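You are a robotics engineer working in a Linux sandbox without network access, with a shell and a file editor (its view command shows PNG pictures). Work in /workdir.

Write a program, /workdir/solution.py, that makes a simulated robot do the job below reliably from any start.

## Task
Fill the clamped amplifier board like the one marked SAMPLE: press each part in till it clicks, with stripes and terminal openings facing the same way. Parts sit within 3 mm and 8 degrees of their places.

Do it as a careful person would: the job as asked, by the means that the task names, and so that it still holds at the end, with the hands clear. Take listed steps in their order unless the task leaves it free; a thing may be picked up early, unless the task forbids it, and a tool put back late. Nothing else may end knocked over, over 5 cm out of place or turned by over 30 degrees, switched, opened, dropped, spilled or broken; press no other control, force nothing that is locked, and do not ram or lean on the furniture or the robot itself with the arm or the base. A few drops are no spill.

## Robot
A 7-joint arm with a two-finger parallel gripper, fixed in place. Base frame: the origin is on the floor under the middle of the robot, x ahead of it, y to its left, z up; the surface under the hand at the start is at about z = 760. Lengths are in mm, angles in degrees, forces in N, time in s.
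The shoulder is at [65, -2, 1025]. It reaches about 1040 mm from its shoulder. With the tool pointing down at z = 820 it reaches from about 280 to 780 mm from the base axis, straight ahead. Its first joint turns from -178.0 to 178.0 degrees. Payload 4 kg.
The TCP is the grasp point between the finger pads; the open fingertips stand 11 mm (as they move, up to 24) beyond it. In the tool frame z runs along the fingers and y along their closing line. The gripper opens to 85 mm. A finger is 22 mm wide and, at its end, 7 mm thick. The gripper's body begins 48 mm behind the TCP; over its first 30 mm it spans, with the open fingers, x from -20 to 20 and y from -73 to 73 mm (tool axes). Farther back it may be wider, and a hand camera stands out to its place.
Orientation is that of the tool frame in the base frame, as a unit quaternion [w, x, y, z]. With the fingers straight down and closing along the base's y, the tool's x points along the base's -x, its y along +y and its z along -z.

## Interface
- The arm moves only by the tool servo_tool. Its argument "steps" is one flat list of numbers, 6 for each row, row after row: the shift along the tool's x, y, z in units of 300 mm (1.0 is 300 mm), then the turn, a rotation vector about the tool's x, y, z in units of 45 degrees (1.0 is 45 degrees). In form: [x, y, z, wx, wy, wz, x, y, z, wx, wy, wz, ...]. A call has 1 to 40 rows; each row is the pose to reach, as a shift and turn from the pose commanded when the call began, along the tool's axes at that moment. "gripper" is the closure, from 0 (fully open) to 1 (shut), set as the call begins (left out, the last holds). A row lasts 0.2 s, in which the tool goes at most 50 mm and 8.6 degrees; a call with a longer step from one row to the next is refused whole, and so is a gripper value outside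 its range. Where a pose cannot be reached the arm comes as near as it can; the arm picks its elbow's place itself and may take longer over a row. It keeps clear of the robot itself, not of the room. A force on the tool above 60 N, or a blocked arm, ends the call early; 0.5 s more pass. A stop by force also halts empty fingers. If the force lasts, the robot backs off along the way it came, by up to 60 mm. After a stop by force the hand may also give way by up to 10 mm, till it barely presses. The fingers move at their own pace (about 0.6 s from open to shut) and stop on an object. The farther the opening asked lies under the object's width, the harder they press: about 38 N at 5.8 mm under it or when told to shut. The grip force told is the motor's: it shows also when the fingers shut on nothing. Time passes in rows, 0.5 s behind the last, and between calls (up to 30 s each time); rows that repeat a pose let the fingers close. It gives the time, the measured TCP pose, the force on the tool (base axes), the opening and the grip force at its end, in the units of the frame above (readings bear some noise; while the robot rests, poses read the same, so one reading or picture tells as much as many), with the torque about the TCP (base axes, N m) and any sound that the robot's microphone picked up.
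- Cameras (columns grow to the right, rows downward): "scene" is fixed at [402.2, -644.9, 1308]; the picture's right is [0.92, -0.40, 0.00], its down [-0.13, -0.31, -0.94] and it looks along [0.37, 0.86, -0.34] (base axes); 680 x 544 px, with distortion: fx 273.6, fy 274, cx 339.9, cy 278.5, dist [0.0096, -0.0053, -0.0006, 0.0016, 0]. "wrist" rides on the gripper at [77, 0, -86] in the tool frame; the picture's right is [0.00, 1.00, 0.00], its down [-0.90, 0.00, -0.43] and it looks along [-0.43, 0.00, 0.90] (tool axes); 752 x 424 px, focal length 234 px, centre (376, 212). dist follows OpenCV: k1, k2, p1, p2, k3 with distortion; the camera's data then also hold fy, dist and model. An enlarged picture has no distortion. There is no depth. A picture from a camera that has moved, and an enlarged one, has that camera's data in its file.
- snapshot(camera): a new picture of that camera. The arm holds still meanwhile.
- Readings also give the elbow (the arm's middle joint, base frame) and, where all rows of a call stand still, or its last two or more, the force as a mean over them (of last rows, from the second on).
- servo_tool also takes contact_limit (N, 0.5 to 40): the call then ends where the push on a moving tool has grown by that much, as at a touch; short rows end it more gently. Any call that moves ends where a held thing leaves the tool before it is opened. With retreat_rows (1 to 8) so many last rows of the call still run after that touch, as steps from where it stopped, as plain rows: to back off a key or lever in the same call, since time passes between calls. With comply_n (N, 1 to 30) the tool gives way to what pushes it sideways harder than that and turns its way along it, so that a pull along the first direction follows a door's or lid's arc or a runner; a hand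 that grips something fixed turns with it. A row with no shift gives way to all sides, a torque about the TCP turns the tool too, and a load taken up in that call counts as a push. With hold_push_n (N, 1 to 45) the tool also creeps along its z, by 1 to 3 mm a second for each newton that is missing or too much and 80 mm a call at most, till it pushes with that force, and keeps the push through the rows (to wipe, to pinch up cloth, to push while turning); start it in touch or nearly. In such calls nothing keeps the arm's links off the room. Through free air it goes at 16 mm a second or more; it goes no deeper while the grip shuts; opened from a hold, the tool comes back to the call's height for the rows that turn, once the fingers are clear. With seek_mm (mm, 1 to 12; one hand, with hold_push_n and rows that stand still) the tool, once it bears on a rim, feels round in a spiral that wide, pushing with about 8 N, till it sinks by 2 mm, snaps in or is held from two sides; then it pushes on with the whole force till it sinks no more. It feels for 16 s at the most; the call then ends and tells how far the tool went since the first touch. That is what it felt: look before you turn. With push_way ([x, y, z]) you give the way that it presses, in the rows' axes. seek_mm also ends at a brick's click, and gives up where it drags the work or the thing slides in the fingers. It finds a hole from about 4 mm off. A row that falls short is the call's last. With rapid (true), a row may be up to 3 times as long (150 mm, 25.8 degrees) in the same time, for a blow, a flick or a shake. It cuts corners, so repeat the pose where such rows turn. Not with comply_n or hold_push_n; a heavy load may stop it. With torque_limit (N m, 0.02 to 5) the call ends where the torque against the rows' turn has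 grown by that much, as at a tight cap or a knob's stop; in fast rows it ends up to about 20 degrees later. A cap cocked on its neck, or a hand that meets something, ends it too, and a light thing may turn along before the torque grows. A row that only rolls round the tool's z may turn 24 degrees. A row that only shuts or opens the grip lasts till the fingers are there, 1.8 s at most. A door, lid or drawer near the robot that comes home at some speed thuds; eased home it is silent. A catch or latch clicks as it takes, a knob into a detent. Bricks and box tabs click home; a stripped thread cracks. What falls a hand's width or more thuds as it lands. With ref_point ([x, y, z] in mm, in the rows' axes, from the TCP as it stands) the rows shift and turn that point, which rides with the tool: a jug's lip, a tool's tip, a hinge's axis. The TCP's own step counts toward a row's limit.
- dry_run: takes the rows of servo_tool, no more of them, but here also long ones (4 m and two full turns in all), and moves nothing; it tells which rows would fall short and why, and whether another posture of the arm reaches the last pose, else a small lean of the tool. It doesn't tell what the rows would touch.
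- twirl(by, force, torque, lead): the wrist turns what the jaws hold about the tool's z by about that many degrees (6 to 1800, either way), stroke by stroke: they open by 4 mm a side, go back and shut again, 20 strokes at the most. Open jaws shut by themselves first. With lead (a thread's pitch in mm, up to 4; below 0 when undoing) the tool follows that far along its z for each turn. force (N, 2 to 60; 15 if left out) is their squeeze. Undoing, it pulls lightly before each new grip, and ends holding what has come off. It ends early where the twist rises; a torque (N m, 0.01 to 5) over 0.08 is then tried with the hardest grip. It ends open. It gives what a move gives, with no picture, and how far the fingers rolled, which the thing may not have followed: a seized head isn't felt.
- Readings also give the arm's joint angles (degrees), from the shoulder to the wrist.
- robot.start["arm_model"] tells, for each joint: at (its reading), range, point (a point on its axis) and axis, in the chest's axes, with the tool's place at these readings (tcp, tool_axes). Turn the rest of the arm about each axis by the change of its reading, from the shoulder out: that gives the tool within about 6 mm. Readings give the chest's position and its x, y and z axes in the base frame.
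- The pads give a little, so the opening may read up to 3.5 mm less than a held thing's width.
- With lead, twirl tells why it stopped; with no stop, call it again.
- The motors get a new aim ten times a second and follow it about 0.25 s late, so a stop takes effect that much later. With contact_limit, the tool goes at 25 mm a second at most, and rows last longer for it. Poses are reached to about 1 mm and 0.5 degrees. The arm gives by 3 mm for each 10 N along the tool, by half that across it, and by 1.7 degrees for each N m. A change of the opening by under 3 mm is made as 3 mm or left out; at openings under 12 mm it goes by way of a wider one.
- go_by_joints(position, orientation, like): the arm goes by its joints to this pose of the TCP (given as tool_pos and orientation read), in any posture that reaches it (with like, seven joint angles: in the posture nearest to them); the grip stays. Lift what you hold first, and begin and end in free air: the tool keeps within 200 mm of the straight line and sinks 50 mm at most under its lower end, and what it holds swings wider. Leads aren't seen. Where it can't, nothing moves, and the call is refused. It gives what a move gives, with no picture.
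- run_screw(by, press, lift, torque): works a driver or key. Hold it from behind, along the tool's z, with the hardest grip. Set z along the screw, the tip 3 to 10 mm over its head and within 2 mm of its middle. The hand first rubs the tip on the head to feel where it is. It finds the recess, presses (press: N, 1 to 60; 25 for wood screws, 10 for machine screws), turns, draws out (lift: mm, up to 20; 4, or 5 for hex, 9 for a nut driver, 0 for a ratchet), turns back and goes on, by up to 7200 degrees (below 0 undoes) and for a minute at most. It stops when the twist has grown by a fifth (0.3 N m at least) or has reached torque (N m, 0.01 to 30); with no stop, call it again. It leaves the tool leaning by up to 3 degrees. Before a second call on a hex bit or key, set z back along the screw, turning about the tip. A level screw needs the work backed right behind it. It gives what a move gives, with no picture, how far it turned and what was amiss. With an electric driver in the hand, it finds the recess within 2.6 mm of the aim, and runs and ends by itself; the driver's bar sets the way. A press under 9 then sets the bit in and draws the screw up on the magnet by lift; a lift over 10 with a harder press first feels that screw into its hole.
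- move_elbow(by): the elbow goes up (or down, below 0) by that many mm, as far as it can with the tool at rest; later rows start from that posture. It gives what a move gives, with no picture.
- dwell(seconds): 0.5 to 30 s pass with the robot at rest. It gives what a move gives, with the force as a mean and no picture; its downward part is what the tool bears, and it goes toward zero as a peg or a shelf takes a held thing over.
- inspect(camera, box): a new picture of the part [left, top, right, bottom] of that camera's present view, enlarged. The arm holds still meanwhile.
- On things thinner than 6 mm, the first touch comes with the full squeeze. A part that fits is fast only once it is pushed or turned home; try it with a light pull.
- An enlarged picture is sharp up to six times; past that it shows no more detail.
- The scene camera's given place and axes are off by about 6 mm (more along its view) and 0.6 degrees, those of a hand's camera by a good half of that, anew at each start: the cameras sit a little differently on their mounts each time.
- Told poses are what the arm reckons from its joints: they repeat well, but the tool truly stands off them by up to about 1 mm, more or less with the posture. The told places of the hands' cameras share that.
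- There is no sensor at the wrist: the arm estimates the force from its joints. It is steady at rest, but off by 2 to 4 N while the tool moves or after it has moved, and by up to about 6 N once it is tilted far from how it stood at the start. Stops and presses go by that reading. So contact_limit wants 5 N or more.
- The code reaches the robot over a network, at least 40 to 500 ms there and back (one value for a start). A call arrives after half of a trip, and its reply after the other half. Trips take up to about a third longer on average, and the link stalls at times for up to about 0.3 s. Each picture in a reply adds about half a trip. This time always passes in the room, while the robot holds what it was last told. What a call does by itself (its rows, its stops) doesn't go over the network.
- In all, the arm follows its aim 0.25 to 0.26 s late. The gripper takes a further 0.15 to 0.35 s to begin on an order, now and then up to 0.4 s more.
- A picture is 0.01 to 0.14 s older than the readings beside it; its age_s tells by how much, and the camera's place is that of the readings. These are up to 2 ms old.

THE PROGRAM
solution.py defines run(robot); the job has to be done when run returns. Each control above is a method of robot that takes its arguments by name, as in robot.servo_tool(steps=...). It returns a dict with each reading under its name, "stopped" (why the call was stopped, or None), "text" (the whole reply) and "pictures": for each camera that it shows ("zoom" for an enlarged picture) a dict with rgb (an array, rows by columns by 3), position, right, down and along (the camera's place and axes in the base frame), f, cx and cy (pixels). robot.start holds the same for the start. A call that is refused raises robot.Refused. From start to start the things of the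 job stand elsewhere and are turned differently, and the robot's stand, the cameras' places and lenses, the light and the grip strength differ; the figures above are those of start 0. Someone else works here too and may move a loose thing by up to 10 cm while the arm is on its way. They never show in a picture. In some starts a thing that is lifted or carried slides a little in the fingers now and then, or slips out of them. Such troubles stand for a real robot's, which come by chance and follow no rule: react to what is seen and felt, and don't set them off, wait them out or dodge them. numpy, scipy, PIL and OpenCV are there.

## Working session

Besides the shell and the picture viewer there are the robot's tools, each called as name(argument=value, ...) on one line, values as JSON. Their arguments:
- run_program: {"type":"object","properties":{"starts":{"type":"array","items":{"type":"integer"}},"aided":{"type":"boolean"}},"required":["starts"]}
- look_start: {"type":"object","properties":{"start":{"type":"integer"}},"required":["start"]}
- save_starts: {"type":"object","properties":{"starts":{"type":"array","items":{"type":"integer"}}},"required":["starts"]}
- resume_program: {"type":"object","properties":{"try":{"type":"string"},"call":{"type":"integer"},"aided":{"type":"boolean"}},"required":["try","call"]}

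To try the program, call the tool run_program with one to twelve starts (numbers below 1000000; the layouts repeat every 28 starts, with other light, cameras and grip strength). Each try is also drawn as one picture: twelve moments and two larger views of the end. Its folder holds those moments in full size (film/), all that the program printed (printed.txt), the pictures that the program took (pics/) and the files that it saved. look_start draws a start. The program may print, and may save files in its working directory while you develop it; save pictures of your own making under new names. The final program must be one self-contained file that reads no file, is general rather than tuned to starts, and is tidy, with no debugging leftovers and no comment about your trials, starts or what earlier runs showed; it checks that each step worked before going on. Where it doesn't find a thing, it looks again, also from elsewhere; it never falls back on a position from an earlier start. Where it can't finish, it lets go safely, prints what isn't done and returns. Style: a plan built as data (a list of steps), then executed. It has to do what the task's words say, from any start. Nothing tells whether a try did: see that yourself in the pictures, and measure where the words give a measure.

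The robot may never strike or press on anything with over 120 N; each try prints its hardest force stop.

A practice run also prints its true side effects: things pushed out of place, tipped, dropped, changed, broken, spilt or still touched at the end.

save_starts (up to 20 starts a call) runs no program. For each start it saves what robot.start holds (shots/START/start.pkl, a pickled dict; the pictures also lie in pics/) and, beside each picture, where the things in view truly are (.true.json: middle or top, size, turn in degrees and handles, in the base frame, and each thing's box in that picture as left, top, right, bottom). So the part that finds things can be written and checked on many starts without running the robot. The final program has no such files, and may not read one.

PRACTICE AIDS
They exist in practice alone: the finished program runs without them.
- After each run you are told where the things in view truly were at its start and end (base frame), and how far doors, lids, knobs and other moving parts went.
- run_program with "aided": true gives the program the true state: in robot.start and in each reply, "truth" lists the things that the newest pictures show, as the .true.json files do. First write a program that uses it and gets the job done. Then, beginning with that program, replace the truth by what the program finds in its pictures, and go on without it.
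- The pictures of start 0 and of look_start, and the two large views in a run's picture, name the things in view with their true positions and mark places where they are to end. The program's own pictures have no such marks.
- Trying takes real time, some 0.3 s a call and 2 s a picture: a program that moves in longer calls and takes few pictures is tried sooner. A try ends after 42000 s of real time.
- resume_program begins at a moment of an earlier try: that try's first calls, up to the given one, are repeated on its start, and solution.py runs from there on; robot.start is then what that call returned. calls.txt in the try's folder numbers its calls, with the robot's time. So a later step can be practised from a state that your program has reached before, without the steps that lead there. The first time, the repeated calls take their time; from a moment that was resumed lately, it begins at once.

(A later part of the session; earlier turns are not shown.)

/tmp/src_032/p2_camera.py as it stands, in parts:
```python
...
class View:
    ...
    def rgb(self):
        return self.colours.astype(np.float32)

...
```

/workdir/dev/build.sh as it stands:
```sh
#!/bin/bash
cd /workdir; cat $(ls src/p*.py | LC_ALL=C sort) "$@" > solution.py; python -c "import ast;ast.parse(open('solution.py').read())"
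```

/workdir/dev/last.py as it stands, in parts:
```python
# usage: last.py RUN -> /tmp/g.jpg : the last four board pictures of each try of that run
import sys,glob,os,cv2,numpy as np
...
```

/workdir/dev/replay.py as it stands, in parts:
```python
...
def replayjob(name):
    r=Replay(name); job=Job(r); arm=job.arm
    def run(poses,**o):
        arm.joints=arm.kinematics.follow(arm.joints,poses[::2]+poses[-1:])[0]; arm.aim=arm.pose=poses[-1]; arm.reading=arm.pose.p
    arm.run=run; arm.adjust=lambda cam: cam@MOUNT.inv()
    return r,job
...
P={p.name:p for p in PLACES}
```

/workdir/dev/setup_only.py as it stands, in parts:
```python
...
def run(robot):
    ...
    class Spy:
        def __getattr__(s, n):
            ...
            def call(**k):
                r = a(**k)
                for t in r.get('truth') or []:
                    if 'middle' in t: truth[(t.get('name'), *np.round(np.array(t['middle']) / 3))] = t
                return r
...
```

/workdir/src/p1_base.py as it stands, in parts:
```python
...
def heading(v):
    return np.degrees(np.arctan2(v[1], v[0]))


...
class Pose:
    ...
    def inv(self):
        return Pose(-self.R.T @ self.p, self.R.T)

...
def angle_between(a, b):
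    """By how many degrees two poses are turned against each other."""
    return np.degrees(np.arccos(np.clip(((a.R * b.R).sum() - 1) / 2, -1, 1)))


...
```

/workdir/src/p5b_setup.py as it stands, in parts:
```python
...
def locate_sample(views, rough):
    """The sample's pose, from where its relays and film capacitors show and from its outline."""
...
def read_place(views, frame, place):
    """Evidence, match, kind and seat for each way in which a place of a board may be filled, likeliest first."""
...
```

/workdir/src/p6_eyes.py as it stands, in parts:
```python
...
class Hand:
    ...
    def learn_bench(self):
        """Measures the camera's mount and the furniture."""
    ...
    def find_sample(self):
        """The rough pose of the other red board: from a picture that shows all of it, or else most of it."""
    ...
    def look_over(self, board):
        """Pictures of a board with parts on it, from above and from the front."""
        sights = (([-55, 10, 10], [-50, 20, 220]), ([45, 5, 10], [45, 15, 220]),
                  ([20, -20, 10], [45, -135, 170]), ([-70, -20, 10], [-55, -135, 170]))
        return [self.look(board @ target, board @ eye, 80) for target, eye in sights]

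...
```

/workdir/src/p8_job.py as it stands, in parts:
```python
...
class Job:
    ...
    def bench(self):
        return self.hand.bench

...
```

```bash
cd /workdir; sed -i "s/'middle'/'centre'/g" dev/setup_only.py; dev/build.sh dev/setup_only.py; tail -5 solution.py
```

```text
    odd = []
    for p in job.parts:
        d = np.linalg.norm(T - p.centre, axis=1); i = d.argmin()
        if d[i] > 5 or p.score < SURE or p.kind.name.split()[-1] not in str(names[i]): odd.append(f'{p.kind.name} {p.score:.2f} {d[i]:.0f}mm {names[i]}')
    print(sig, len(job.parts), 'wide' * any(wide), odd)
```

run_program(starts=[18013,200,201,202,203,204,205,206,207,208], aided=true)

```text
start 18013: the program ran to its end; ended at 149 s after 68 calls; force stops 0; side effects: none; picture: runs/039_start18013/film.png
truly, at the start (base frame, mm): red plug fuse middle [397.0, 275.0, 763.0], turned -24.0 degrees; blue plug fuse middle [537.0, 441.0, 763.0], turned -90.0 degrees; yellow film capacitor middle [717.0, 215.0, 765.0], turned 39.0 degrees; yellow film capacitor middle [580.0, 401.0, 765.0], turned 114.0 degrees; grey terminal block middle [706.0, 256.0, 766.0], turned -143.0 degrees; grey terminal block middle [592.0, 111.0, 766.0], turned -148.0 degrees; orange relay middle [479.0, 209.0, 768.0], turned 115.0 degrees; orange relay middle [478.0, 508.0, 768.0], turned -92.0 degrees; copper choke middle [680.0, 295.0, 769.0], turned 55.0 degrees; copper choke middle [411.0, 376.0, 769.0], turned -10.0 degrees; slim green capacitor middle [651.0, 121.0, 766.0], turned -154.0 degrees; slim green capacitor middle [362.0, 305.0, 766.0], turned 5.0 degrees; slim purple capacitor middle [447.0, 423.0, 766.0], turned 5.0 degrees; slim purple capacitor middle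 [506.0, 231.0, 782.0], turned -135.0 degrees; heat sink middle [636.0, 215.0, 771.0], turned -137.0 degrees; large black capacitor middle [514.0, 491.0, 772.0], turned 48.0 degrees
truly, at the end (base frame, mm): red plug fuse middle [397.0, 275.0, 763.0], turned -24.0 degrees; blue plug fuse middle [537.0, 441.0, 763.0], turned -90.0 degrees; yellow film capacitor middle [717.0, 215.0, 765.0], turned 39.0 degrees; yellow film capacitor middle [580.0, 401.0, 765.0], turned 114.0 degrees; grey terminal block middle [706.0, 256.0, 766.0], turned -143.0 degrees; grey terminal block middle [592.0, 111.0, 766.0], turned -148.0 degrees; orange relay middle [479.0, 209.0, 768.0], turned 115.0 degrees; orange relay middle [478.0, 508.0, 768.0], turned -92.0 degrees; copper choke middle [680.0, 295.0, 769.0], turned 55.0 degrees; copper choke middle [411.0, 376.0, 769.0], turned -10.0 degrees; slim green capacitor middle [651.0, 121.0, 766.0], turned -154.0 degrees; slim green capacitor middle [362.0, 305.0, 766.0], turned 5.0 degrees; slim purple capacitor middle [447.0, 423.0, 766.0], turned 5.0 degrees; slim purple capacitor middle [506.0, 231.0, 782.0], turned -135.0 degrees; heat sink middle [636.0, 215.0, 771.0], turned -137.0 degrees; large black capacitor middle [514.0, 491.0, 772.0], turned 48.0 degrees
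llhccrbgppgfftrrtkk 19  ['knob 0.83 55mm heat sink', 'large capacitor 0.82 47mm orange relay', 'knob 0.75 68mm slim purple capacitor']

start 200: the program ran to its end; ended at 203 s after 84 calls; force stops 0; side effects: none; picture: runs/039_start200/film.png
truly, at the start (base frame, mm): red plug fuse middle [632.0, 123.0, 763.0], turned 46.0 degrees; blue plug fuse middle [501.0, 148.0, 763.0], turned 122.0 degrees; yellow film capacitor middle [535.0, 116.0, 765.0], turned -161.0 degrees; yellow film capacitor middle [424.0, 209.0, 765.0], turned -74.0 degrees; grey terminal block middle [439.0, 250.0, 766.0], turned -106.0 degrees; grey terminal block middle [681.0, 95.0, 766.0], turned -98.0 degrees; orange relay middle [465.0, 170.0, 768.0], turned 156.0 degrees; orange relay middle [440.0, 339.0, 768.0], turned -73.0 degrees; copper choke middle [653.0, 321.0, 769.0], turned 154.0 degrees; copper choke middle [479.0, 266.0, 781.0], turned -131.0 degrees; slim green capacitor middle [378.0, 286.0, 766.0], turned 163.0 degrees; slim green capacitor middle [682.0, 179.0, 766.0], turned -158.0 degrees; slim purple capacitor middle [613.0, 71.0, 766.0], turned -36.0 degrees; slim purple capacitor middle [607.0, 376.0, 766.0], turned 13.0 degrees; heat sink middle [730.0, 237.0, 771.0], turned -39.0 degrees; large black capacitor middle [539.0, 383.0, 789.0], turned -45.0 degrees
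truly, at the end (base frame, mm): red plug fuse middle [632.0, 123.0, 763.0], turned 46.0 degrees; blue plug fuse middle [501.0, 148.0, 763.0], turned 122.0 degrees; yellow film capacitor middle [535.0, 116.0, 765.0], turned -161.0 degrees; yellow film capacitor middle [424.0, 209.0, 765.0], turned -74.0 degrees; grey terminal block middle [439.0, 250.0, 766.0], turned -106.0 degrees; grey terminal block middle [681.0, 95.0, 766.0], turned -98.0 degrees; orange relay middle [465.0, 170.0, 768.0], turned 156.0 degrees; orange relay middle [440.0, 339.0, 768.0], turned -73.0 degrees; copper choke middle [653.0, 321.0, 769.0], turned 154.0 degrees; copper choke middle [479.0, 266.0, 781.0], turned -131.0 degrees; slim green capacitor middle [378.0, 286.0, 766.0], turned 163.0 degrees; slim green capacitor middle [682.0, 179.0, 766.0], turned -158.0 degrees; slim purple capacitor middle [613.0, 71.0, 766.0], turned -36.0 degrees; heat sink middle [730.0, 237.0, 771.0], turned -39.0 degrees; large black capacitor middle [517.0, 545.0, 773.0], turned -103.0 degrees; ribbed silver knob middle [409.0, 314.0, 767.0], turned -140.0 degrees
l!l!hccrbgppgfftrrtkk 19  ['knob 0.81 40mm orange relay', 'knob 0.71 44mm copper choke', 'large capacitor 0.77 163mm large black capacitor']

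start 201: the program ran to its end; ended at 127 s after 68 calls; force stops 0; side effects: none; picture: runs/039_start201/film.png
truly, at the start (base frame, mm): red plug fuse middle [565.0, 157.0, 763.0], turned -66.0 degrees; blue plug fuse middle [609.0, 108.0, 763.0], turned 72.0 degrees; yellow film capacitor middle [750.0, 113.0, 765.0], turned -116.0 degrees; yellow film capacitor middle [675.0, 249.0, 779.0], turned -134.0 degrees; grey terminal block middle [858.0, 164.0, 766.0], turned -140.0 degrees; grey terminal block middle [631.0, 418.0, 766.0], turned -73.0 degrees; orange relay middle [545.0, 212.0, 768.0], turned -125.0 degrees; orange relay middle [468.0, 238.0, 768.0], turned -22.0 degrees; copper choke middle [665.0, 380.0, 769.0], turned 38.0 degrees; copper choke middle [743.0, 38.0, 769.0], turned -108.0 degrees; slim green capacitor middle [505.0, 270.0, 766.0], turned 21.0 degrees; slim green capacitor middle [685.0, 130.0, 782.0], turned 45.0 degrees; slim purple capacitor middle [693.0, 57.0, 766.0], turned 145.0 degrees; slim purple capacitor middle [713.0, 340.0, 766.0], turned 26.0 degrees; heat sink middle [548.0, 314.0, 776.0], turned -139.0 degrees; large black capacitor middle [474.0, 314.0, 777.0], turned -174.0 degrees
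truly, at the end (base frame, mm): red plug fuse middle [565.0, 157.0, 763.0], turned -66.0 degrees; blue plug fuse middle [609.0, 108.0, 763.0], turned 72.0 degrees; yellow film capacitor middle [750.0, 113.0, 765.0], turned -116.0 degrees; yellow film capacitor middle [675.0, 249.0, 779.0], turned -134.0 degrees; grey terminal block middle [858.0, 164.0, 766.0], turned -140.0 degrees; orange relay middle [545.0, 212.0, 768.0], turned -125.0 degrees; orange relay middle [468.0, 238.0, 768.0], turned -22.0 degrees; copper choke middle [743.0, 38.0, 769.0], turned -108.0 degrees; slim green capacitor middle [505.0, 270.0, 766.0], turned 21.0 degrees; slim green capacitor middle [685.0, 130.0, 782.0], turned 45.0 degrees; slim purple capacitor middle [693.0, 57.0, 766.0], turned 145.0 degrees; heat sink middle [548.0, 314.0, 776.0], turned -139.0 degrees; large black capacitor middle [474.0, 314.0, 777.0], turned -174.0 degrees; large black capacitor middle [790.0, 256.0, 772.0], turned 41.0 degrees; ribbed silver knob middle [688.0, 179.0, 780.0], turned 73.0 degrees; ribbed silver knob middle [773.0, 98.0, 767.0], turned 23.0 degrees
llhccrbgppgfftrrtkk 19  ['knob 0.79 27mm yellow film capacitor', 'large capacitor 0.76 111mm slim purple capacitor', 'knob 0.75 50mm slim green capacitor']

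start 202: the program ran to its end; ended at 154 s after 76 calls; force stops 0; side effects: none; picture: runs/039_start202/film.png
truly, at the start (base frame, mm): red plug fuse middle [747.0, 135.0, 763.0], turned -39.0 degrees; yellow film capacitor middle [435.0, 331.0, 765.0], turned -116.0 degrees; yellow film capacitor middle [496.0, 173.0, 765.0], turned -46.0 degrees; grey terminal block middle [340.0, 321.0, 766.0], turned -75.0 degrees; grey terminal block middle [715.0, 98.0, 766.0], turned 143.0 degrees; orange relay middle [526.0, 246.0, 780.0], turned -135.0 degrees; orange relay middle [421.0, 226.0, 768.0], turned 82.0 degrees; copper choke middle [508.0, 278.0, 780.0], turned 71.0 degrees; copper choke middle [693.0, 178.0, 769.0], turned -66.0 degrees; slim green capacitor middle [535.0, 158.0, 766.0], turned 78.0 degrees; slim green capacitor middle [460.0, 197.0, 766.0], turned -114.0 degrees; slim purple capacitor middle [498.0, 479.0, 766.0], turned -63.0 degrees; slim purple capacitor middle [628.0, 96.0, 766.0], turned -60.0 degrees; heat sink middle [729.0, 218.0, 771.0], turned -123.0 degrees; large black capacitor middle [518.0, 412.0, 772.0], turned 135.0 degrees; large black capacitor middle [598.0, 394.0, 772.0], turned 23.0 degrees
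truly, at the end (base frame, mm): red plug fuse middle [747.0, 135.0, 763.0], turned -39.0 degrees; blue plug fuse middle [657.0, 146.0, 763.0], turned -109.0 degrees; yellow film capacitor middle [435.0, 331.0, 765.0], turned -116.0 degrees; yellow film capacitor middle [496.0, 173.0, 765.0], turned -46.0 degrees; grey terminal block middle [340.0, 321.0, 766.0], turned -75.0 degrees; grey terminal block middle [715.0, 98.0, 766.0], turned 143.0 degrees; orange relay middle [526.0, 246.0, 780.0], turned -135.0 degrees; orange relay middle [421.0, 226.0, 768.0], turned 82.0 degrees; copper choke middle [508.0, 278.0, 780.0], turned 71.0 degrees; copper choke middle [693.0, 178.0, 769.0], turned -66.0 degrees; slim green capacitor middle [535.0, 158.0, 766.0], turned 78.0 degrees; slim green capacitor middle [460.0, 197.0, 766.0], turned -114.0 degrees; slim purple capacitor middle [628.0, 96.0, 766.0], turned -60.0 degrees; heat sink middle [729.0, 218.0, 771.0], turned -123.0 degrees; large black capacitor middle [518.0, 412.0, 772.0], turned 135.0 degrees; large black capacitor middle [598.0, 394.0, 772.0], turned 23.0 degrees
llhccrbgppgfftrrtkk 19  ['knob 0.76 44mm grey terminal block', 'large capacitor 0.75 84mm large black capacitor', 'knob 0.68 44mm slim green capacitor']

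start 203: the program ran to its end; ended at 159 s after 80 calls; force stops 0; side effects: none; picture: runs/039_start203/film.png
truly, at the start (base frame, mm): red plug fuse middle [366.0, 369.0, 763.0], turned -155.0 degrees; blue plug fuse middle [533.0, 199.0, 763.0], turned -160.0 degrees; yellow film capacitor middle [589.0, 434.0, 765.0], turned 48.0 degrees; yellow film capacitor middle [812.0, 329.0, 765.0], turned 95.0 degrees; grey terminal block middle [491.0, 336.0, 769.0], turned -46.0 degrees; grey terminal block middle [658.0, 119.0, 766.0], turned 20.0 degrees; orange relay middle [631.0, 85.0, 768.0], turned -106.0 degrees; orange relay middle [496.0, 238.0, 768.0], turned 5.0 degrees; copper choke middle [597.0, 132.0, 769.0], turned -23.0 degrees; copper choke middle [557.0, 153.0, 769.0], turned 128.0 degrees; slim green capacitor middle [545.0, 387.0, 768.0], turned -45.0 degrees; slim green capacitor middle [787.0, 231.0, 766.0], turned 85.0 degrees; slim purple capacitor middle [747.0, 65.0, 766.0], turned -157.0 degrees; slim purple capacitor middle [452.0, 259.0, 766.0], turned -110.0 degrees; heat sink middle [811.0, 176.0, 771.0], turned -23.0 degrees; large black capacitor middle [692.0, 382.0, 772.0], turned 31.0 degrees
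truly, at the end (base frame, mm): red plug fuse middle [366.0, 369.0, 763.0], turned -155.0 degrees; blue plug fuse middle [533.0, 199.0, 763.0], turned -160.0 degrees; yellow film capacitor middle [589.0, 434.0, 765.0], turned 48.0 degrees; grey terminal block middle [491.0, 336.0, 769.0], turned -46.0 degrees; grey terminal block middle [658.0, 119.0, 766.0], turned 20.0 degrees; orange relay middle [631.0, 85.0, 768.0], turned -106.0 degrees; orange relay middle [496.0, 238.0, 768.0], turned 5.0 degrees; copper choke middle [597.0, 132.0, 769.0], turned -23.0 degrees; copper choke middle [557.0, 153.0, 769.0], turned 128.0 degrees; slim green capacitor middle [545.0, 387.0, 768.0], turned -45.0 degrees; slim purple capacitor middle [747.0, 65.0, 766.0], turned -157.0 degrees; slim purple capacitor middle [452.0, 259.0, 766.0], turned -110.0 degrees; heat sink middle [811.0, 176.0, 771.0], turned -23.0 degrees; large black capacitor middle [692.0, 382.0, 772.0], turned 31.0 degrees; large black capacitor middle [725.0, 131.0, 772.0], turned 149.0 degrees; pink parts block middle [633.0, 272.0, 766.0], turned -45.0 degrees
llhccrbgppgfftrrtkk 19  ['knob 0.77 76mm large black capacitor', 'large capacitor 0.76 67mm grey terminal block', 'knob 0.72 107mm large black capacitor']

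start 204: the program ran to its end; ended at 118 s after 71 calls; force stops 0; side effects: none; picture: runs/039_start204/film.png
truly, at the start (base frame, mm): red plug fuse middle [559.0, 132.0, 763.0], turned 125.0 degrees; blue plug fuse middle [395.0, 236.0, 763.0], turned 42.0 degrees; yellow film capacitor middle [461.0, 188.0, 765.0], turned -93.0 degrees; yellow film capacitor middle [510.0, 413.0, 765.0], turned 134.0 degrees; grey terminal block middle [415.0, 312.0, 766.0], turned -42.0 degrees; grey terminal block middle [433.0, 207.0, 766.0], turned -80.0 degrees; orange relay middle [585.0, 367.0, 780.0], turned -135.0 degrees; orange relay middle [688.0, 193.0, 768.0], turned 91.0 degrees; copper choke middle [512.0, 144.0, 769.0], turned 148.0 degrees; copper choke middle [686.0, 292.0, 769.0], turned -21.0 degrees; slim green capacitor middle [604.0, 117.0, 766.0], turned 16.0 degrees; slim green capacitor middle [322.0, 364.0, 766.0], turned 27.0 degrees; slim purple capacitor middle [712.0, 148.0, 766.0], turned -150.0 degrees; slim purple capacitor middle [629.0, 63.0, 766.0], turned -128.0 degrees; heat sink middle [682.0, 99.0, 771.0], turned -8.0 degrees; large black capacitor middle [485.0, 392.0, 772.0], turned -132.0 degrees
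truly, at the end (base frame, mm): red plug fuse middle [559.0, 132.0, 763.0], turned 125.0 degrees; blue plug fuse middle [395.0, 236.0, 763.0], turned 42.0 degrees; yellow film capacitor middle [461.0, 188.0, 765.0], turned -93.0 degrees; yellow film capacitor middle [510.0, 413.0, 765.0], turned 134.0 degrees; grey terminal block middle [415.0, 312.0, 766.0], turned -42.0 degrees; grey terminal block middle [433.0, 207.0, 766.0], turned -80.0 degrees; orange relay middle [585.0, 367.0, 780.0], turned -135.0 degrees; orange relay middle [688.0, 193.0, 768.0], turned 91.0 degrees; copper choke middle [512.0, 144.0, 769.0], turned 148.0 degrees; copper choke middle [686.0, 292.0, 769.0], turned -21.0 degrees; slim green capacitor middle [604.0, 117.0, 766.0], turned 16.0 degrees; slim green capacitor middle [322.0, 364.0, 766.0], turned 27.0 degrees; slim purple capacitor middle [712.0, 148.0, 766.0], turned -150.0 degrees; slim purple capacitor middle [629.0, 63.0, 766.0], turned -128.0 degrees; heat sink middle [682.0, 99.0, 771.0], turned -8.0 degrees; large black capacitor middle [485.0, 392.0, 772.0], turned -132.0 degrees
read the sample: the sample cannot be made out
l!l!hccrbgppgfftrrt!kk 19  ['knob 0.80 73mm orange relay', 'large capacitor 0.79 42mm blue plug fuse', 'knob 0.64 54mm slim green capacitor']

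start 205: the program ran to its end; ended at 152 s after 64 calls; force stops 0; side effects: none; picture: runs/039_start205/film.png
truly, at the start (base frame, mm): red plug fuse middle [397.0, 275.0, 763.0], turned -24.0 degrees; blue plug fuse middle [537.0, 441.0, 763.0], turned -90.0 degrees; yellow film capacitor middle [717.0, 215.0, 765.0], turned 39.0 degrees; yellow film capacitor middle [580.0, 401.0, 765.0], turned 114.0 degrees; grey terminal block middle [706.0, 256.0, 766.0], turned -143.0 degrees; grey terminal block middle [592.0, 111.0, 766.0], turned -148.0 degrees; orange relay middle [479.0, 209.0, 768.0], turned 115.0 degrees; orange relay middle [478.0, 508.0, 768.0], turned -92.0 degrees; copper choke middle [680.0, 295.0, 769.0], turned 55.0 degrees; copper choke middle [411.0, 376.0, 769.0], turned -10.0 degrees; slim green capacitor middle [651.0, 121.0, 766.0], turned -154.0 degrees; slim green capacitor middle [362.0, 305.0, 766.0], turned 5.0 degrees; slim purple capacitor middle [447.0, 423.0, 766.0], turned 5.0 degrees; slim purple capacitor middle [506.0, 231.0, 782.0], turned -135.0 degrees; heat sink middle [636.0, 215.0, 771.0], turned -137.0 degrees; large black capacitor middle [514.0, 491.0, 772.0], turned 48.0 degrees
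truly, at the end (base frame, mm): red plug fuse middle [397.0, 275.0, 763.0], turned -24.0 degrees; blue plug fuse middle [537.0, 441.0, 763.0], turned -90.0 degrees; yellow film capacitor middle [717.0, 215.0, 765.0], turned 39.0 degrees; yellow film capacitor middle [580.0, 401.0, 765.0], turned 114.0 degrees; grey terminal block middle [706.0, 256.0, 766.0], turned -143.0 degrees; grey terminal block middle [592.0, 111.0, 766.0], turned -148.0 degrees; orange relay middle [479.0, 209.0, 768.0], turned 115.0 degrees; orange relay middle [478.0, 508.0, 768.0], turned -92.0 degrees; copper choke middle [680.0, 295.0, 769.0], turned 55.0 degrees; copper choke middle [411.0, 376.0, 769.0], turned -10.0 degrees; slim green capacitor middle [651.0, 121.0, 766.0], turned -154.0 degrees; slim green capacitor middle [362.0, 305.0, 766.0], turned 5.0 degrees; slim purple capacitor middle [447.0, 423.0, 766.0], turned 5.0 degrees; slim purple capacitor middle [506.0, 231.0, 782.0], turned -135.0 degrees; heat sink middle [636.0, 215.0, 771.0], turned -137.0 degrees; large black capacitor middle [514.0, 491.0, 772.0], turned 48.0 degrees
llhccrbgppgfftrrtkk 19  ['large capacitor 0.82 46mm orange relay', 'knob 0.78 52mm heat sink', 'knob 0.74 70mm slim purple capacitor']

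start 206: the program ran to its end; ended at 167 s after 77 calls; force stops 0; side effects: none; picture: runs/039_start206/film.png
truly, at the start (base frame, mm): red plug fuse middle [606.0, 55.0, 763.0], turned 177.0 degrees; blue plug fuse middle [552.0, 103.0, 763.0], turned 150.0 degrees; yellow film capacitor middle [525.0, 428.0, 765.0], turned 65.0 degrees; yellow film capacitor middle [422.0, 238.0, 765.0], turned 172.0 degrees; grey terminal block middle [541.0, 319.0, 778.0], turned -45.0 degrees; grey terminal block middle [469.0, 368.0, 766.0], turned 118.0 degrees; orange relay middle [762.0, 196.0, 768.0], turned 113.0 degrees; orange relay middle [436.0, 336.0, 768.0], turned 95.0 degrees; copper choke middle [624.0, 354.0, 769.0], turned -55.0 degrees; copper choke middle [514.0, 145.0, 769.0], turned 86.0 degrees; slim green capacitor middle [367.0, 375.0, 771.0], turned 137.0 degrees; slim green capacitor middle [640.0, 224.0, 781.0], turned -126.0 degrees; slim purple capacitor middle [666.0, 179.0, 766.0], turned 4.0 degrees; slim purple capacitor middle [712.0, 229.0, 766.0], turned -126.0 degrees; heat sink middle [669.0, 80.0, 771.0], turned -4.0 degrees; large black capacitor middle [360.0, 298.0, 772.0], turned 160.0 degrees
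truly, at the end (base frame, mm): red plug fuse middle [606.0, 55.0, 763.0], turned 177.0 degrees; blue plug fuse middle [552.0, 103.0, 763.0], turned 150.0 degrees; yellow film capacitor middle [525.0, 428.0, 765.0], turned 65.0 degrees; yellow film capacitor middle [422.0, 238.0, 765.0], turned 172.0 degrees; grey terminal block middle [541.0, 319.0, 778.0], turned -45.0 degrees; grey terminal block middle [469.0, 368.0, 766.0], turned 118.0 degrees; orange relay middle [762.0, 196.0, 768.0], turned 113.0 degrees; orange relay middle [436.0, 336.0, 768.0], turned 95.0 degrees; copper choke middle [624.0, 354.0, 769.0], turned -55.0 degrees; copper choke middle [514.0, 145.0, 769.0], turned 86.0 degrees; slim green capacitor middle [367.0, 375.0, 771.0], turned 137.0 degrees; slim green capacitor middle [640.0, 224.0, 781.0], turned -126.0 degrees; slim purple capacitor middle [666.0, 179.0, 766.0], turned 4.0 degrees; heat sink middle [669.0, 80.0, 771.0], turned -4.0 degrees; large black capacitor middle [360.0, 298.0, 772.0], turned 160.0 degrees; large black capacitor middle [473.0, 185.0, 772.0], turned 39.0 degrees
llhccrbgppgfftrrtkk 19  ['knob 0.81 56mm slim purple capacitor', 'large capacitor 0.78 58mm copper choke', 'knob 0.65 39mm grey terminal block']

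start 207: the program ran to its end; ended at 223 s after 93 calls; force stops 0; side effects: none; picture: runs/039_start207/film.png
truly, at the start (base frame, mm): red plug fuse middle [704.0, 222.0, 763.0], turned 16.0 degrees; blue plug fuse middle [609.0, 122.0, 763.0], turned -34.0 degrees; yellow film capacitor middle [736.0, 187.0, 765.0], turned 13.0 degrees; yellow film capacitor middle [579.0, 96.0, 765.0], turned 66.0 degrees; grey terminal block middle [415.0, 248.0, 766.0], turned -3.0 degrees; grey terminal block middle [344.0, 328.0, 766.0], turned 62.0 degrees; orange relay middle [593.0, 381.0, 768.0], turned 139.0 degrees; orange relay middle [734.0, 247.0, 768.0], turned 49.0 degrees; copper choke middle [691.0, 167.0, 769.0], turned -168.0 degrees; copper choke middle [448.0, 213.0, 769.0], turned 125.0 degrees; slim green capacitor middle [527.0, 106.0, 766.0], turned -126.0 degrees; slim green capacitor middle [636.0, 76.0, 766.0], turned 140.0 degrees; slim purple capacitor middle [496.0, 166.0, 766.0], turned 124.0 degrees; slim purple capacitor middle [373.0, 294.0, 766.0], turned -155.0 degrees; heat sink middle [659.0, 263.0, 785.0], turned -45.0 degrees; large black capacitor middle [557.0, 464.0, 772.0], turned -3.0 degrees
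truly, at the end (base frame, mm): red plug fuse middle [704.0, 222.0, 763.0], turned 16.0 degrees; blue plug fuse middle [609.0, 122.0, 763.0], turned -34.0 degrees; yellow film capacitor middle [736.0, 187.0, 765.0], turned 13.0 degrees; yellow film capacitor middle [579.0, 96.0, 765.0], turned 66.0 degrees; grey terminal block middle [415.0, 248.0, 766.0], turned -3.0 degrees; grey terminal block middle [344.0, 328.0, 766.0], turned 62.0 degrees; orange relay middle [593.0, 381.0, 768.0], turned 139.0 degrees; orange relay middle [734.0, 247.0, 768.0], turned 49.0 degrees; copper choke middle [691.0, 167.0, 769.0], turned -168.0 degrees; copper choke middle [448.0, 213.0, 769.0], turned 125.0 degrees; slim green capacitor middle [527.0, 106.0, 766.0], turned -126.0 degrees; slim green capacitor middle [636.0, 76.0, 766.0], turned 140.0 degrees; slim purple capacitor middle [496.0, 166.0, 766.0], turned 124.0 degrees; slim purple capacitor middle [373.0, 294.0, 766.0], turned -155.0 degrees; heat sink middle [659.0, 263.0, 785.0], turned -45.0 degrees; large black capacitor middle [557.0, 464.0, 772.0], turned -3.0 degrees
l!l!hccrbgppgfftrrtkk 19  ['large capacitor 0.71 57mm slim green capacitor', 'knob 0.67 76mm grey terminal block', 'knob 0.65 58mm slim purple capacitor']

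start 208: the program ran to its end; ended at 180 s after 91 calls; force stops 0; side effects: none; picture: runs/039_start208/film.png
truly, at the start (base frame, mm): red plug fuse middle [431.0, 281.0, 763.0], turned -91.0 degrees; blue plug fuse middle [458.0, 358.0, 763.0], turned -70.0 degrees; yellow film capacitor middle [664.0, 406.0, 765.0], turned 141.0 degrees; yellow film capacitor middle [717.0, 160.0, 765.0], turned -152.0 degrees; grey terminal block middle [576.0, 153.0, 766.0], turned -137.0 degrees; grey terminal block middle [741.0, 255.0, 766.0], turned 22.0 degrees; orange relay middle [492.0, 272.0, 768.0], turned -75.0 degrees; orange relay middle [357.0, 388.0, 768.0], turned -72.0 degrees; copper choke middle [629.0, 114.0, 769.0], turned 166.0 degrees; copper choke middle [536.0, 213.0, 769.0], turned -61.0 degrees; slim green capacitor middle [522.0, 417.0, 766.0], turned -74.0 degrees; slim green capacitor middle [548.0, 463.0, 766.0], turned -140.0 degrees; slim purple capacitor middle [538.0, 509.0, 766.0], turned -69.0 degrees; slim purple capacitor middle [474.0, 235.0, 766.0], turned 11.0 degrees; heat sink middle [694.0, 298.0, 785.0], turned -45.0 degrees; large black capacitor middle [401.0, 315.0, 772.0], turned -91.0 degrees
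truly, at the end (base frame, mm): red plug fuse middle [431.0, 281.0, 763.0], turned -91.0 degrees; blue plug fuse middle [458.0, 358.0, 763.0], turned -70.0 degrees; yellow film capacitor middle [664.0, 406.0, 765.0], turned 141.0 degrees; yellow film capacitor middle [717.0, 160.0, 765.0], turned -152.0 degrees; grey terminal block middle [576.0, 153.0, 766.0], turned -137.0 degrees; grey terminal block middle [741.0, 255.0, 766.0], turned 22.0 degrees; orange relay middle [492.0, 272.0, 768.0], turned -75.0 degrees; orange relay middle [357.0, 388.0, 768.0], turned -72.0 degrees; copper choke middle [629.0, 114.0, 769.0], turned 166.0 degrees; copper choke middle [536.0, 213.0, 769.0], turned -61.0 degrees; slim green capacitor middle [522.0, 417.0, 766.0], turned -74.0 degrees; slim green capacitor middle [548.0, 463.0, 766.0], turned -140.0 degrees; slim purple capacitor middle [538.0, 509.0, 766.0], turned -69.0 degrees; slim purple capacitor middle [474.0, 235.0, 766.0], turned 11.0 degrees; heat sink middle [694.0, 298.0, 785.0], turned -45.0 degrees; large black capacitor middle [401.0, 315.0, 772.0], turned -91.0 degrees
llhccrbgppgfftrrtkk 19  ['knob 0.83 51mm copper choke', 'knob 0.78 45mm grey terminal block', 'large capacitor 0.93 45mm heat sink']
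```

save_starts(starts=[200,204,207,208])

```text
shots/200: start.pkl, pics/000_scene.true.json, pics/000_wrist.true.json
shots/204: start.pkl, pics/000_scene.true.json, pics/000_wrist.true.json
shots/207: start.pkl, pics/000_scene.true.json, pics/000_wrist.true.json
shots/208: start.pkl, pics/000_scene.true.json, pics/000_wrist.true.json
```

```bash
cd /workdir; cat dev/replay.py; for s in 200 204 207 208; do echo $s; head -48 runs/039_start$s/calls.txt | grep -v servo | awk '{printf "%s:%s ",$1,substr($4,1,2)}'; echo; done
```

```text
# offline replay of an untraced run: pictures come from the record, motion is ideal
exec(open('/workdir/dev/off.py').read())
import json
class Replay:
    class Refused(Exception): pass
    def __init__(s,name):
        s.dir=glob.glob(f'/workdir/runs/{name}')[0]; n=int(name.split('start')[1])
        s.start=pickle.load(open(f'/workdir/shots/{n if os.path.exists(f"/workdir/shots/{n}") else n%28}/start.pkl','rb'))
        s.calls=[int(l.split()[0]) for l in open(s.dir+'/calls.txt') if l.strip().endswith(('inspect','snapshot'))]
        s.files=sorted((f for f in glob.glob(s.dir+'/pics/*.png') if not os.path.basename(f).startswith('000')),key=lambda f:int(os.path.basename(f).split('_')[0])); s.i=0; s.op=85.
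    def seek(s,call): s.i=s.calls.index(call)
    def pic(s):
        f=s.files[s.i]; s.i+=1; p=json.load(open(f[:-3]+'json')); p['rgb']=cv2.imread(f)[...,::-1].copy(); return {'pictures':{'zoom':p,'wrist':p}}
    def inspect(s,**k): return s.pic()
    snapshot=inspect
def replayjob(name):
    r=Replay(name); job=Job(r); arm=job.arm
    def run(poses,**o):
        arm.joints=arm.kinematics.follow(arm.joints,poses[::2]+poses[-1:])[0]; arm.aim=arm.pose=poses[-1]; arm.reading=arm.pose.p
    arm.run=run; arm.adjust=lambda cam: cam@MOUNT.inv()
    return r,job
def ov(view,kind,pose,size=330):
    img = np.clip(view.rgb[..., ::-1], 0, 255).astype('u1').copy()
    e = kind.fine.edges; way = unit(pose.inv() @ view.pose.p - e[:, :3]); sh, _ = edge_sight(e, lambda c: (way * c).sum(1))
    P=pose @ e[sh, :3]
    for u, v in view.project(P[~view.hidden(P)]): cv2.circle(img, (int(u), int(v)), 1, (0, 255, 0), -1)
    c = pose @ kind.middle; u, v = view.project(c); h = (kind.size.max()*.5+12) * view.scale(c)
    return cv2.warpAffine(img, np.array([[size / 2 / h, 0, size / 2 - u * size / 2 / h], [0, size / 2 / h, size / 2 - v * size / 2 / h]]), (size, size))
def cached(name):
    r,job=replayjob(name); f=f'/tmp/{name}.pkl'; h=job.hand
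    if os.path.exists(f): h.correction,h.balance,h.bench,h.table,job.model,seats,job.clutter,job.slots,parts=pickle.load(open(f,'rb'))
    else:
        h.learn_bench(); job.read_sample(); job.search(False); seats={p.name:(k.name,s) for p,(k,s) in job.seats.items()}; parts=[(p.kind.name,p.pose,p.score) for p in job.parts]
        pickle.dump((h.correction,h.balance,h.bench,h.table,job.model,seats,job.clutter,job.slots,parts),open(f,'wb'))
    K={k.name:k for k in KINDS}; job.seats={p:(K[seats[p.name][0]],seats[p.name][1]) for p in PLACES}; job.parts=[Part(K[k],p,s) for k,p,s in parts]; job.replace(None,None)
    return r,job
P={p.name:p for p in PLACES}
200
2:sn 4:in 6:in 8:in 10:in 12:in 14:in 16:in 18:in 20:in 22:in 24:in 26:in 28:in 30:in 32:in 34:in 36:in 38:in 40:in 42:in 44:in 46:in 48:in 
204
2:sn 4:in 6:in 8:in 10:in 12:in 14:in 16:in 18:in 20:in 22:in 24:in 26:in 28:in 30:in 33:in 35:in 37:in 39:in 41:in 43:in 45:in 47:in 
207
2:sn 4:sn 6:sn 8:sn 10:sn 12:sn 14:sn 16:sn 18:sn 20:in 22:in 24:in 26:in 28:in 30:in 32:in 34:in 36:in 38:in 40:in 42:in 44:in 46:in 48:in 
208
2:sn 4:in 6:in 8:in 10:in 12:in 14:in 16:in 18:in 21:in 23:in 25:in 27:in 29:in 31:in 33:in 35:in 37:in 39:in 41:in 43:in 45:in 47:in 
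```

```bash
cd /workdir; cat > /tmp/t3.py <<'E'
exec(open('/workdir/dev/replay.py').read())
np.set_printoptions(precision=2)
rows=[]
for s in sys.argv[1:]:
    r,job=replayjob(s); h=job.hand; h.learn_bench(); board=h.bench.board
    rough=h.find_sample(); views=h.look_over(rough); model=locate_sample(views,rough)
    print(s,'rough',board.inv()@rough.p,round(heading(board.R.T@rough.R[:,0]),1),'model',board.inv()@model.p,round(heading(board.R.T@model.R[:,0]),1))
    for n in ('C1','C2','J1','J2'):
        print('  ',n,[(round(e),round(m,2),round(angle_between(st,P[n].at))) for e,m,k,st in read_place(views,model,P[n])])
    rows.append(np.hstack([cv2.resize(np.clip(v.rgb[...,::-1],0,255).astype('u1'),(470,265),interpolation=cv2.INTER_AREA) for v in views]))
cv2.imwrite('/tmp/g.jpg',np.vstack(rows))
E
time python /tmp/t3.py 039_start200 039_start204 039_start207 039_start208
```

```text
039_start200 rough [-286.85  -20.44    0.  ] 9.4 model [-288.56   -7.48    0.  ] 0.3
   C1 [(19, np.float64(0.22), 180), (18, np.float64(0.22), 0)]
   C2 [(38, np.float64(0.35), 180), (37, np.float64(0.34), 0)]
   J1 [(-18, np.float64(0.0), 0), (-22, np.float64(-0.03), 180)]
   J2 [(55, np.float64(0.44), 0), (46, np.float64(0.4), 180)]
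039_start204 rough [-254.44  -49.59    0.  ] 17.5 model [-257.44  -39.5     0.  ] 8.5
   C1 [(-4, np.float64(0.08), 180), (-18, np.float64(0.0), 0)]
   C2 [(15, np.float64(0.25), 180), (-4, np.float64(0.17), 0)]
   J1 [(-33, np.float64(-0.14), 0), (-35, np.float64(-0.15), 180)]
   J2 [(-40, np.float64(-0.06), 0), (-42, np.float64(-0.08), 180)]
039_start207 rough [-268.01  -37.43    0.  ] 23.6 model [-272.48  -26.42    0.  ] 14.1
   C1 [(27, np.float64(0.29), 180), (15, np.float64(0.24), 0)]
   C2 [(52, np.float64(0.39), 180), (46, np.float64(0.36), 0)]
   J1 [(-35, np.float64(-0.05), 0), (-41, np.float64(-0.09), 180)]
   J2 [(29, np.float64(0.33), 0), (27, np.float64(0.32), 180)]
039_start208 rough [-275.9   -32.44    0.  ] -0.7 model [-275.03  -24.28    0.  ] -0.8
   C1 [(62, np.float64(0.46), 0), (39, np.float64(0.35), 180)]
   C2 [(74, np.float64(0.51), 0), (44, np.float64(0.39), 180)]
   J1 [(35, np.float64(0.4), 0), (30, np.float64(0.37), 180)]
   J2 [(45, np.float64(0.38), 0), (36, np.float64(0.34), 180)]
real	0m17.718s
user	0m16.940s
sys	0m1.034s
```

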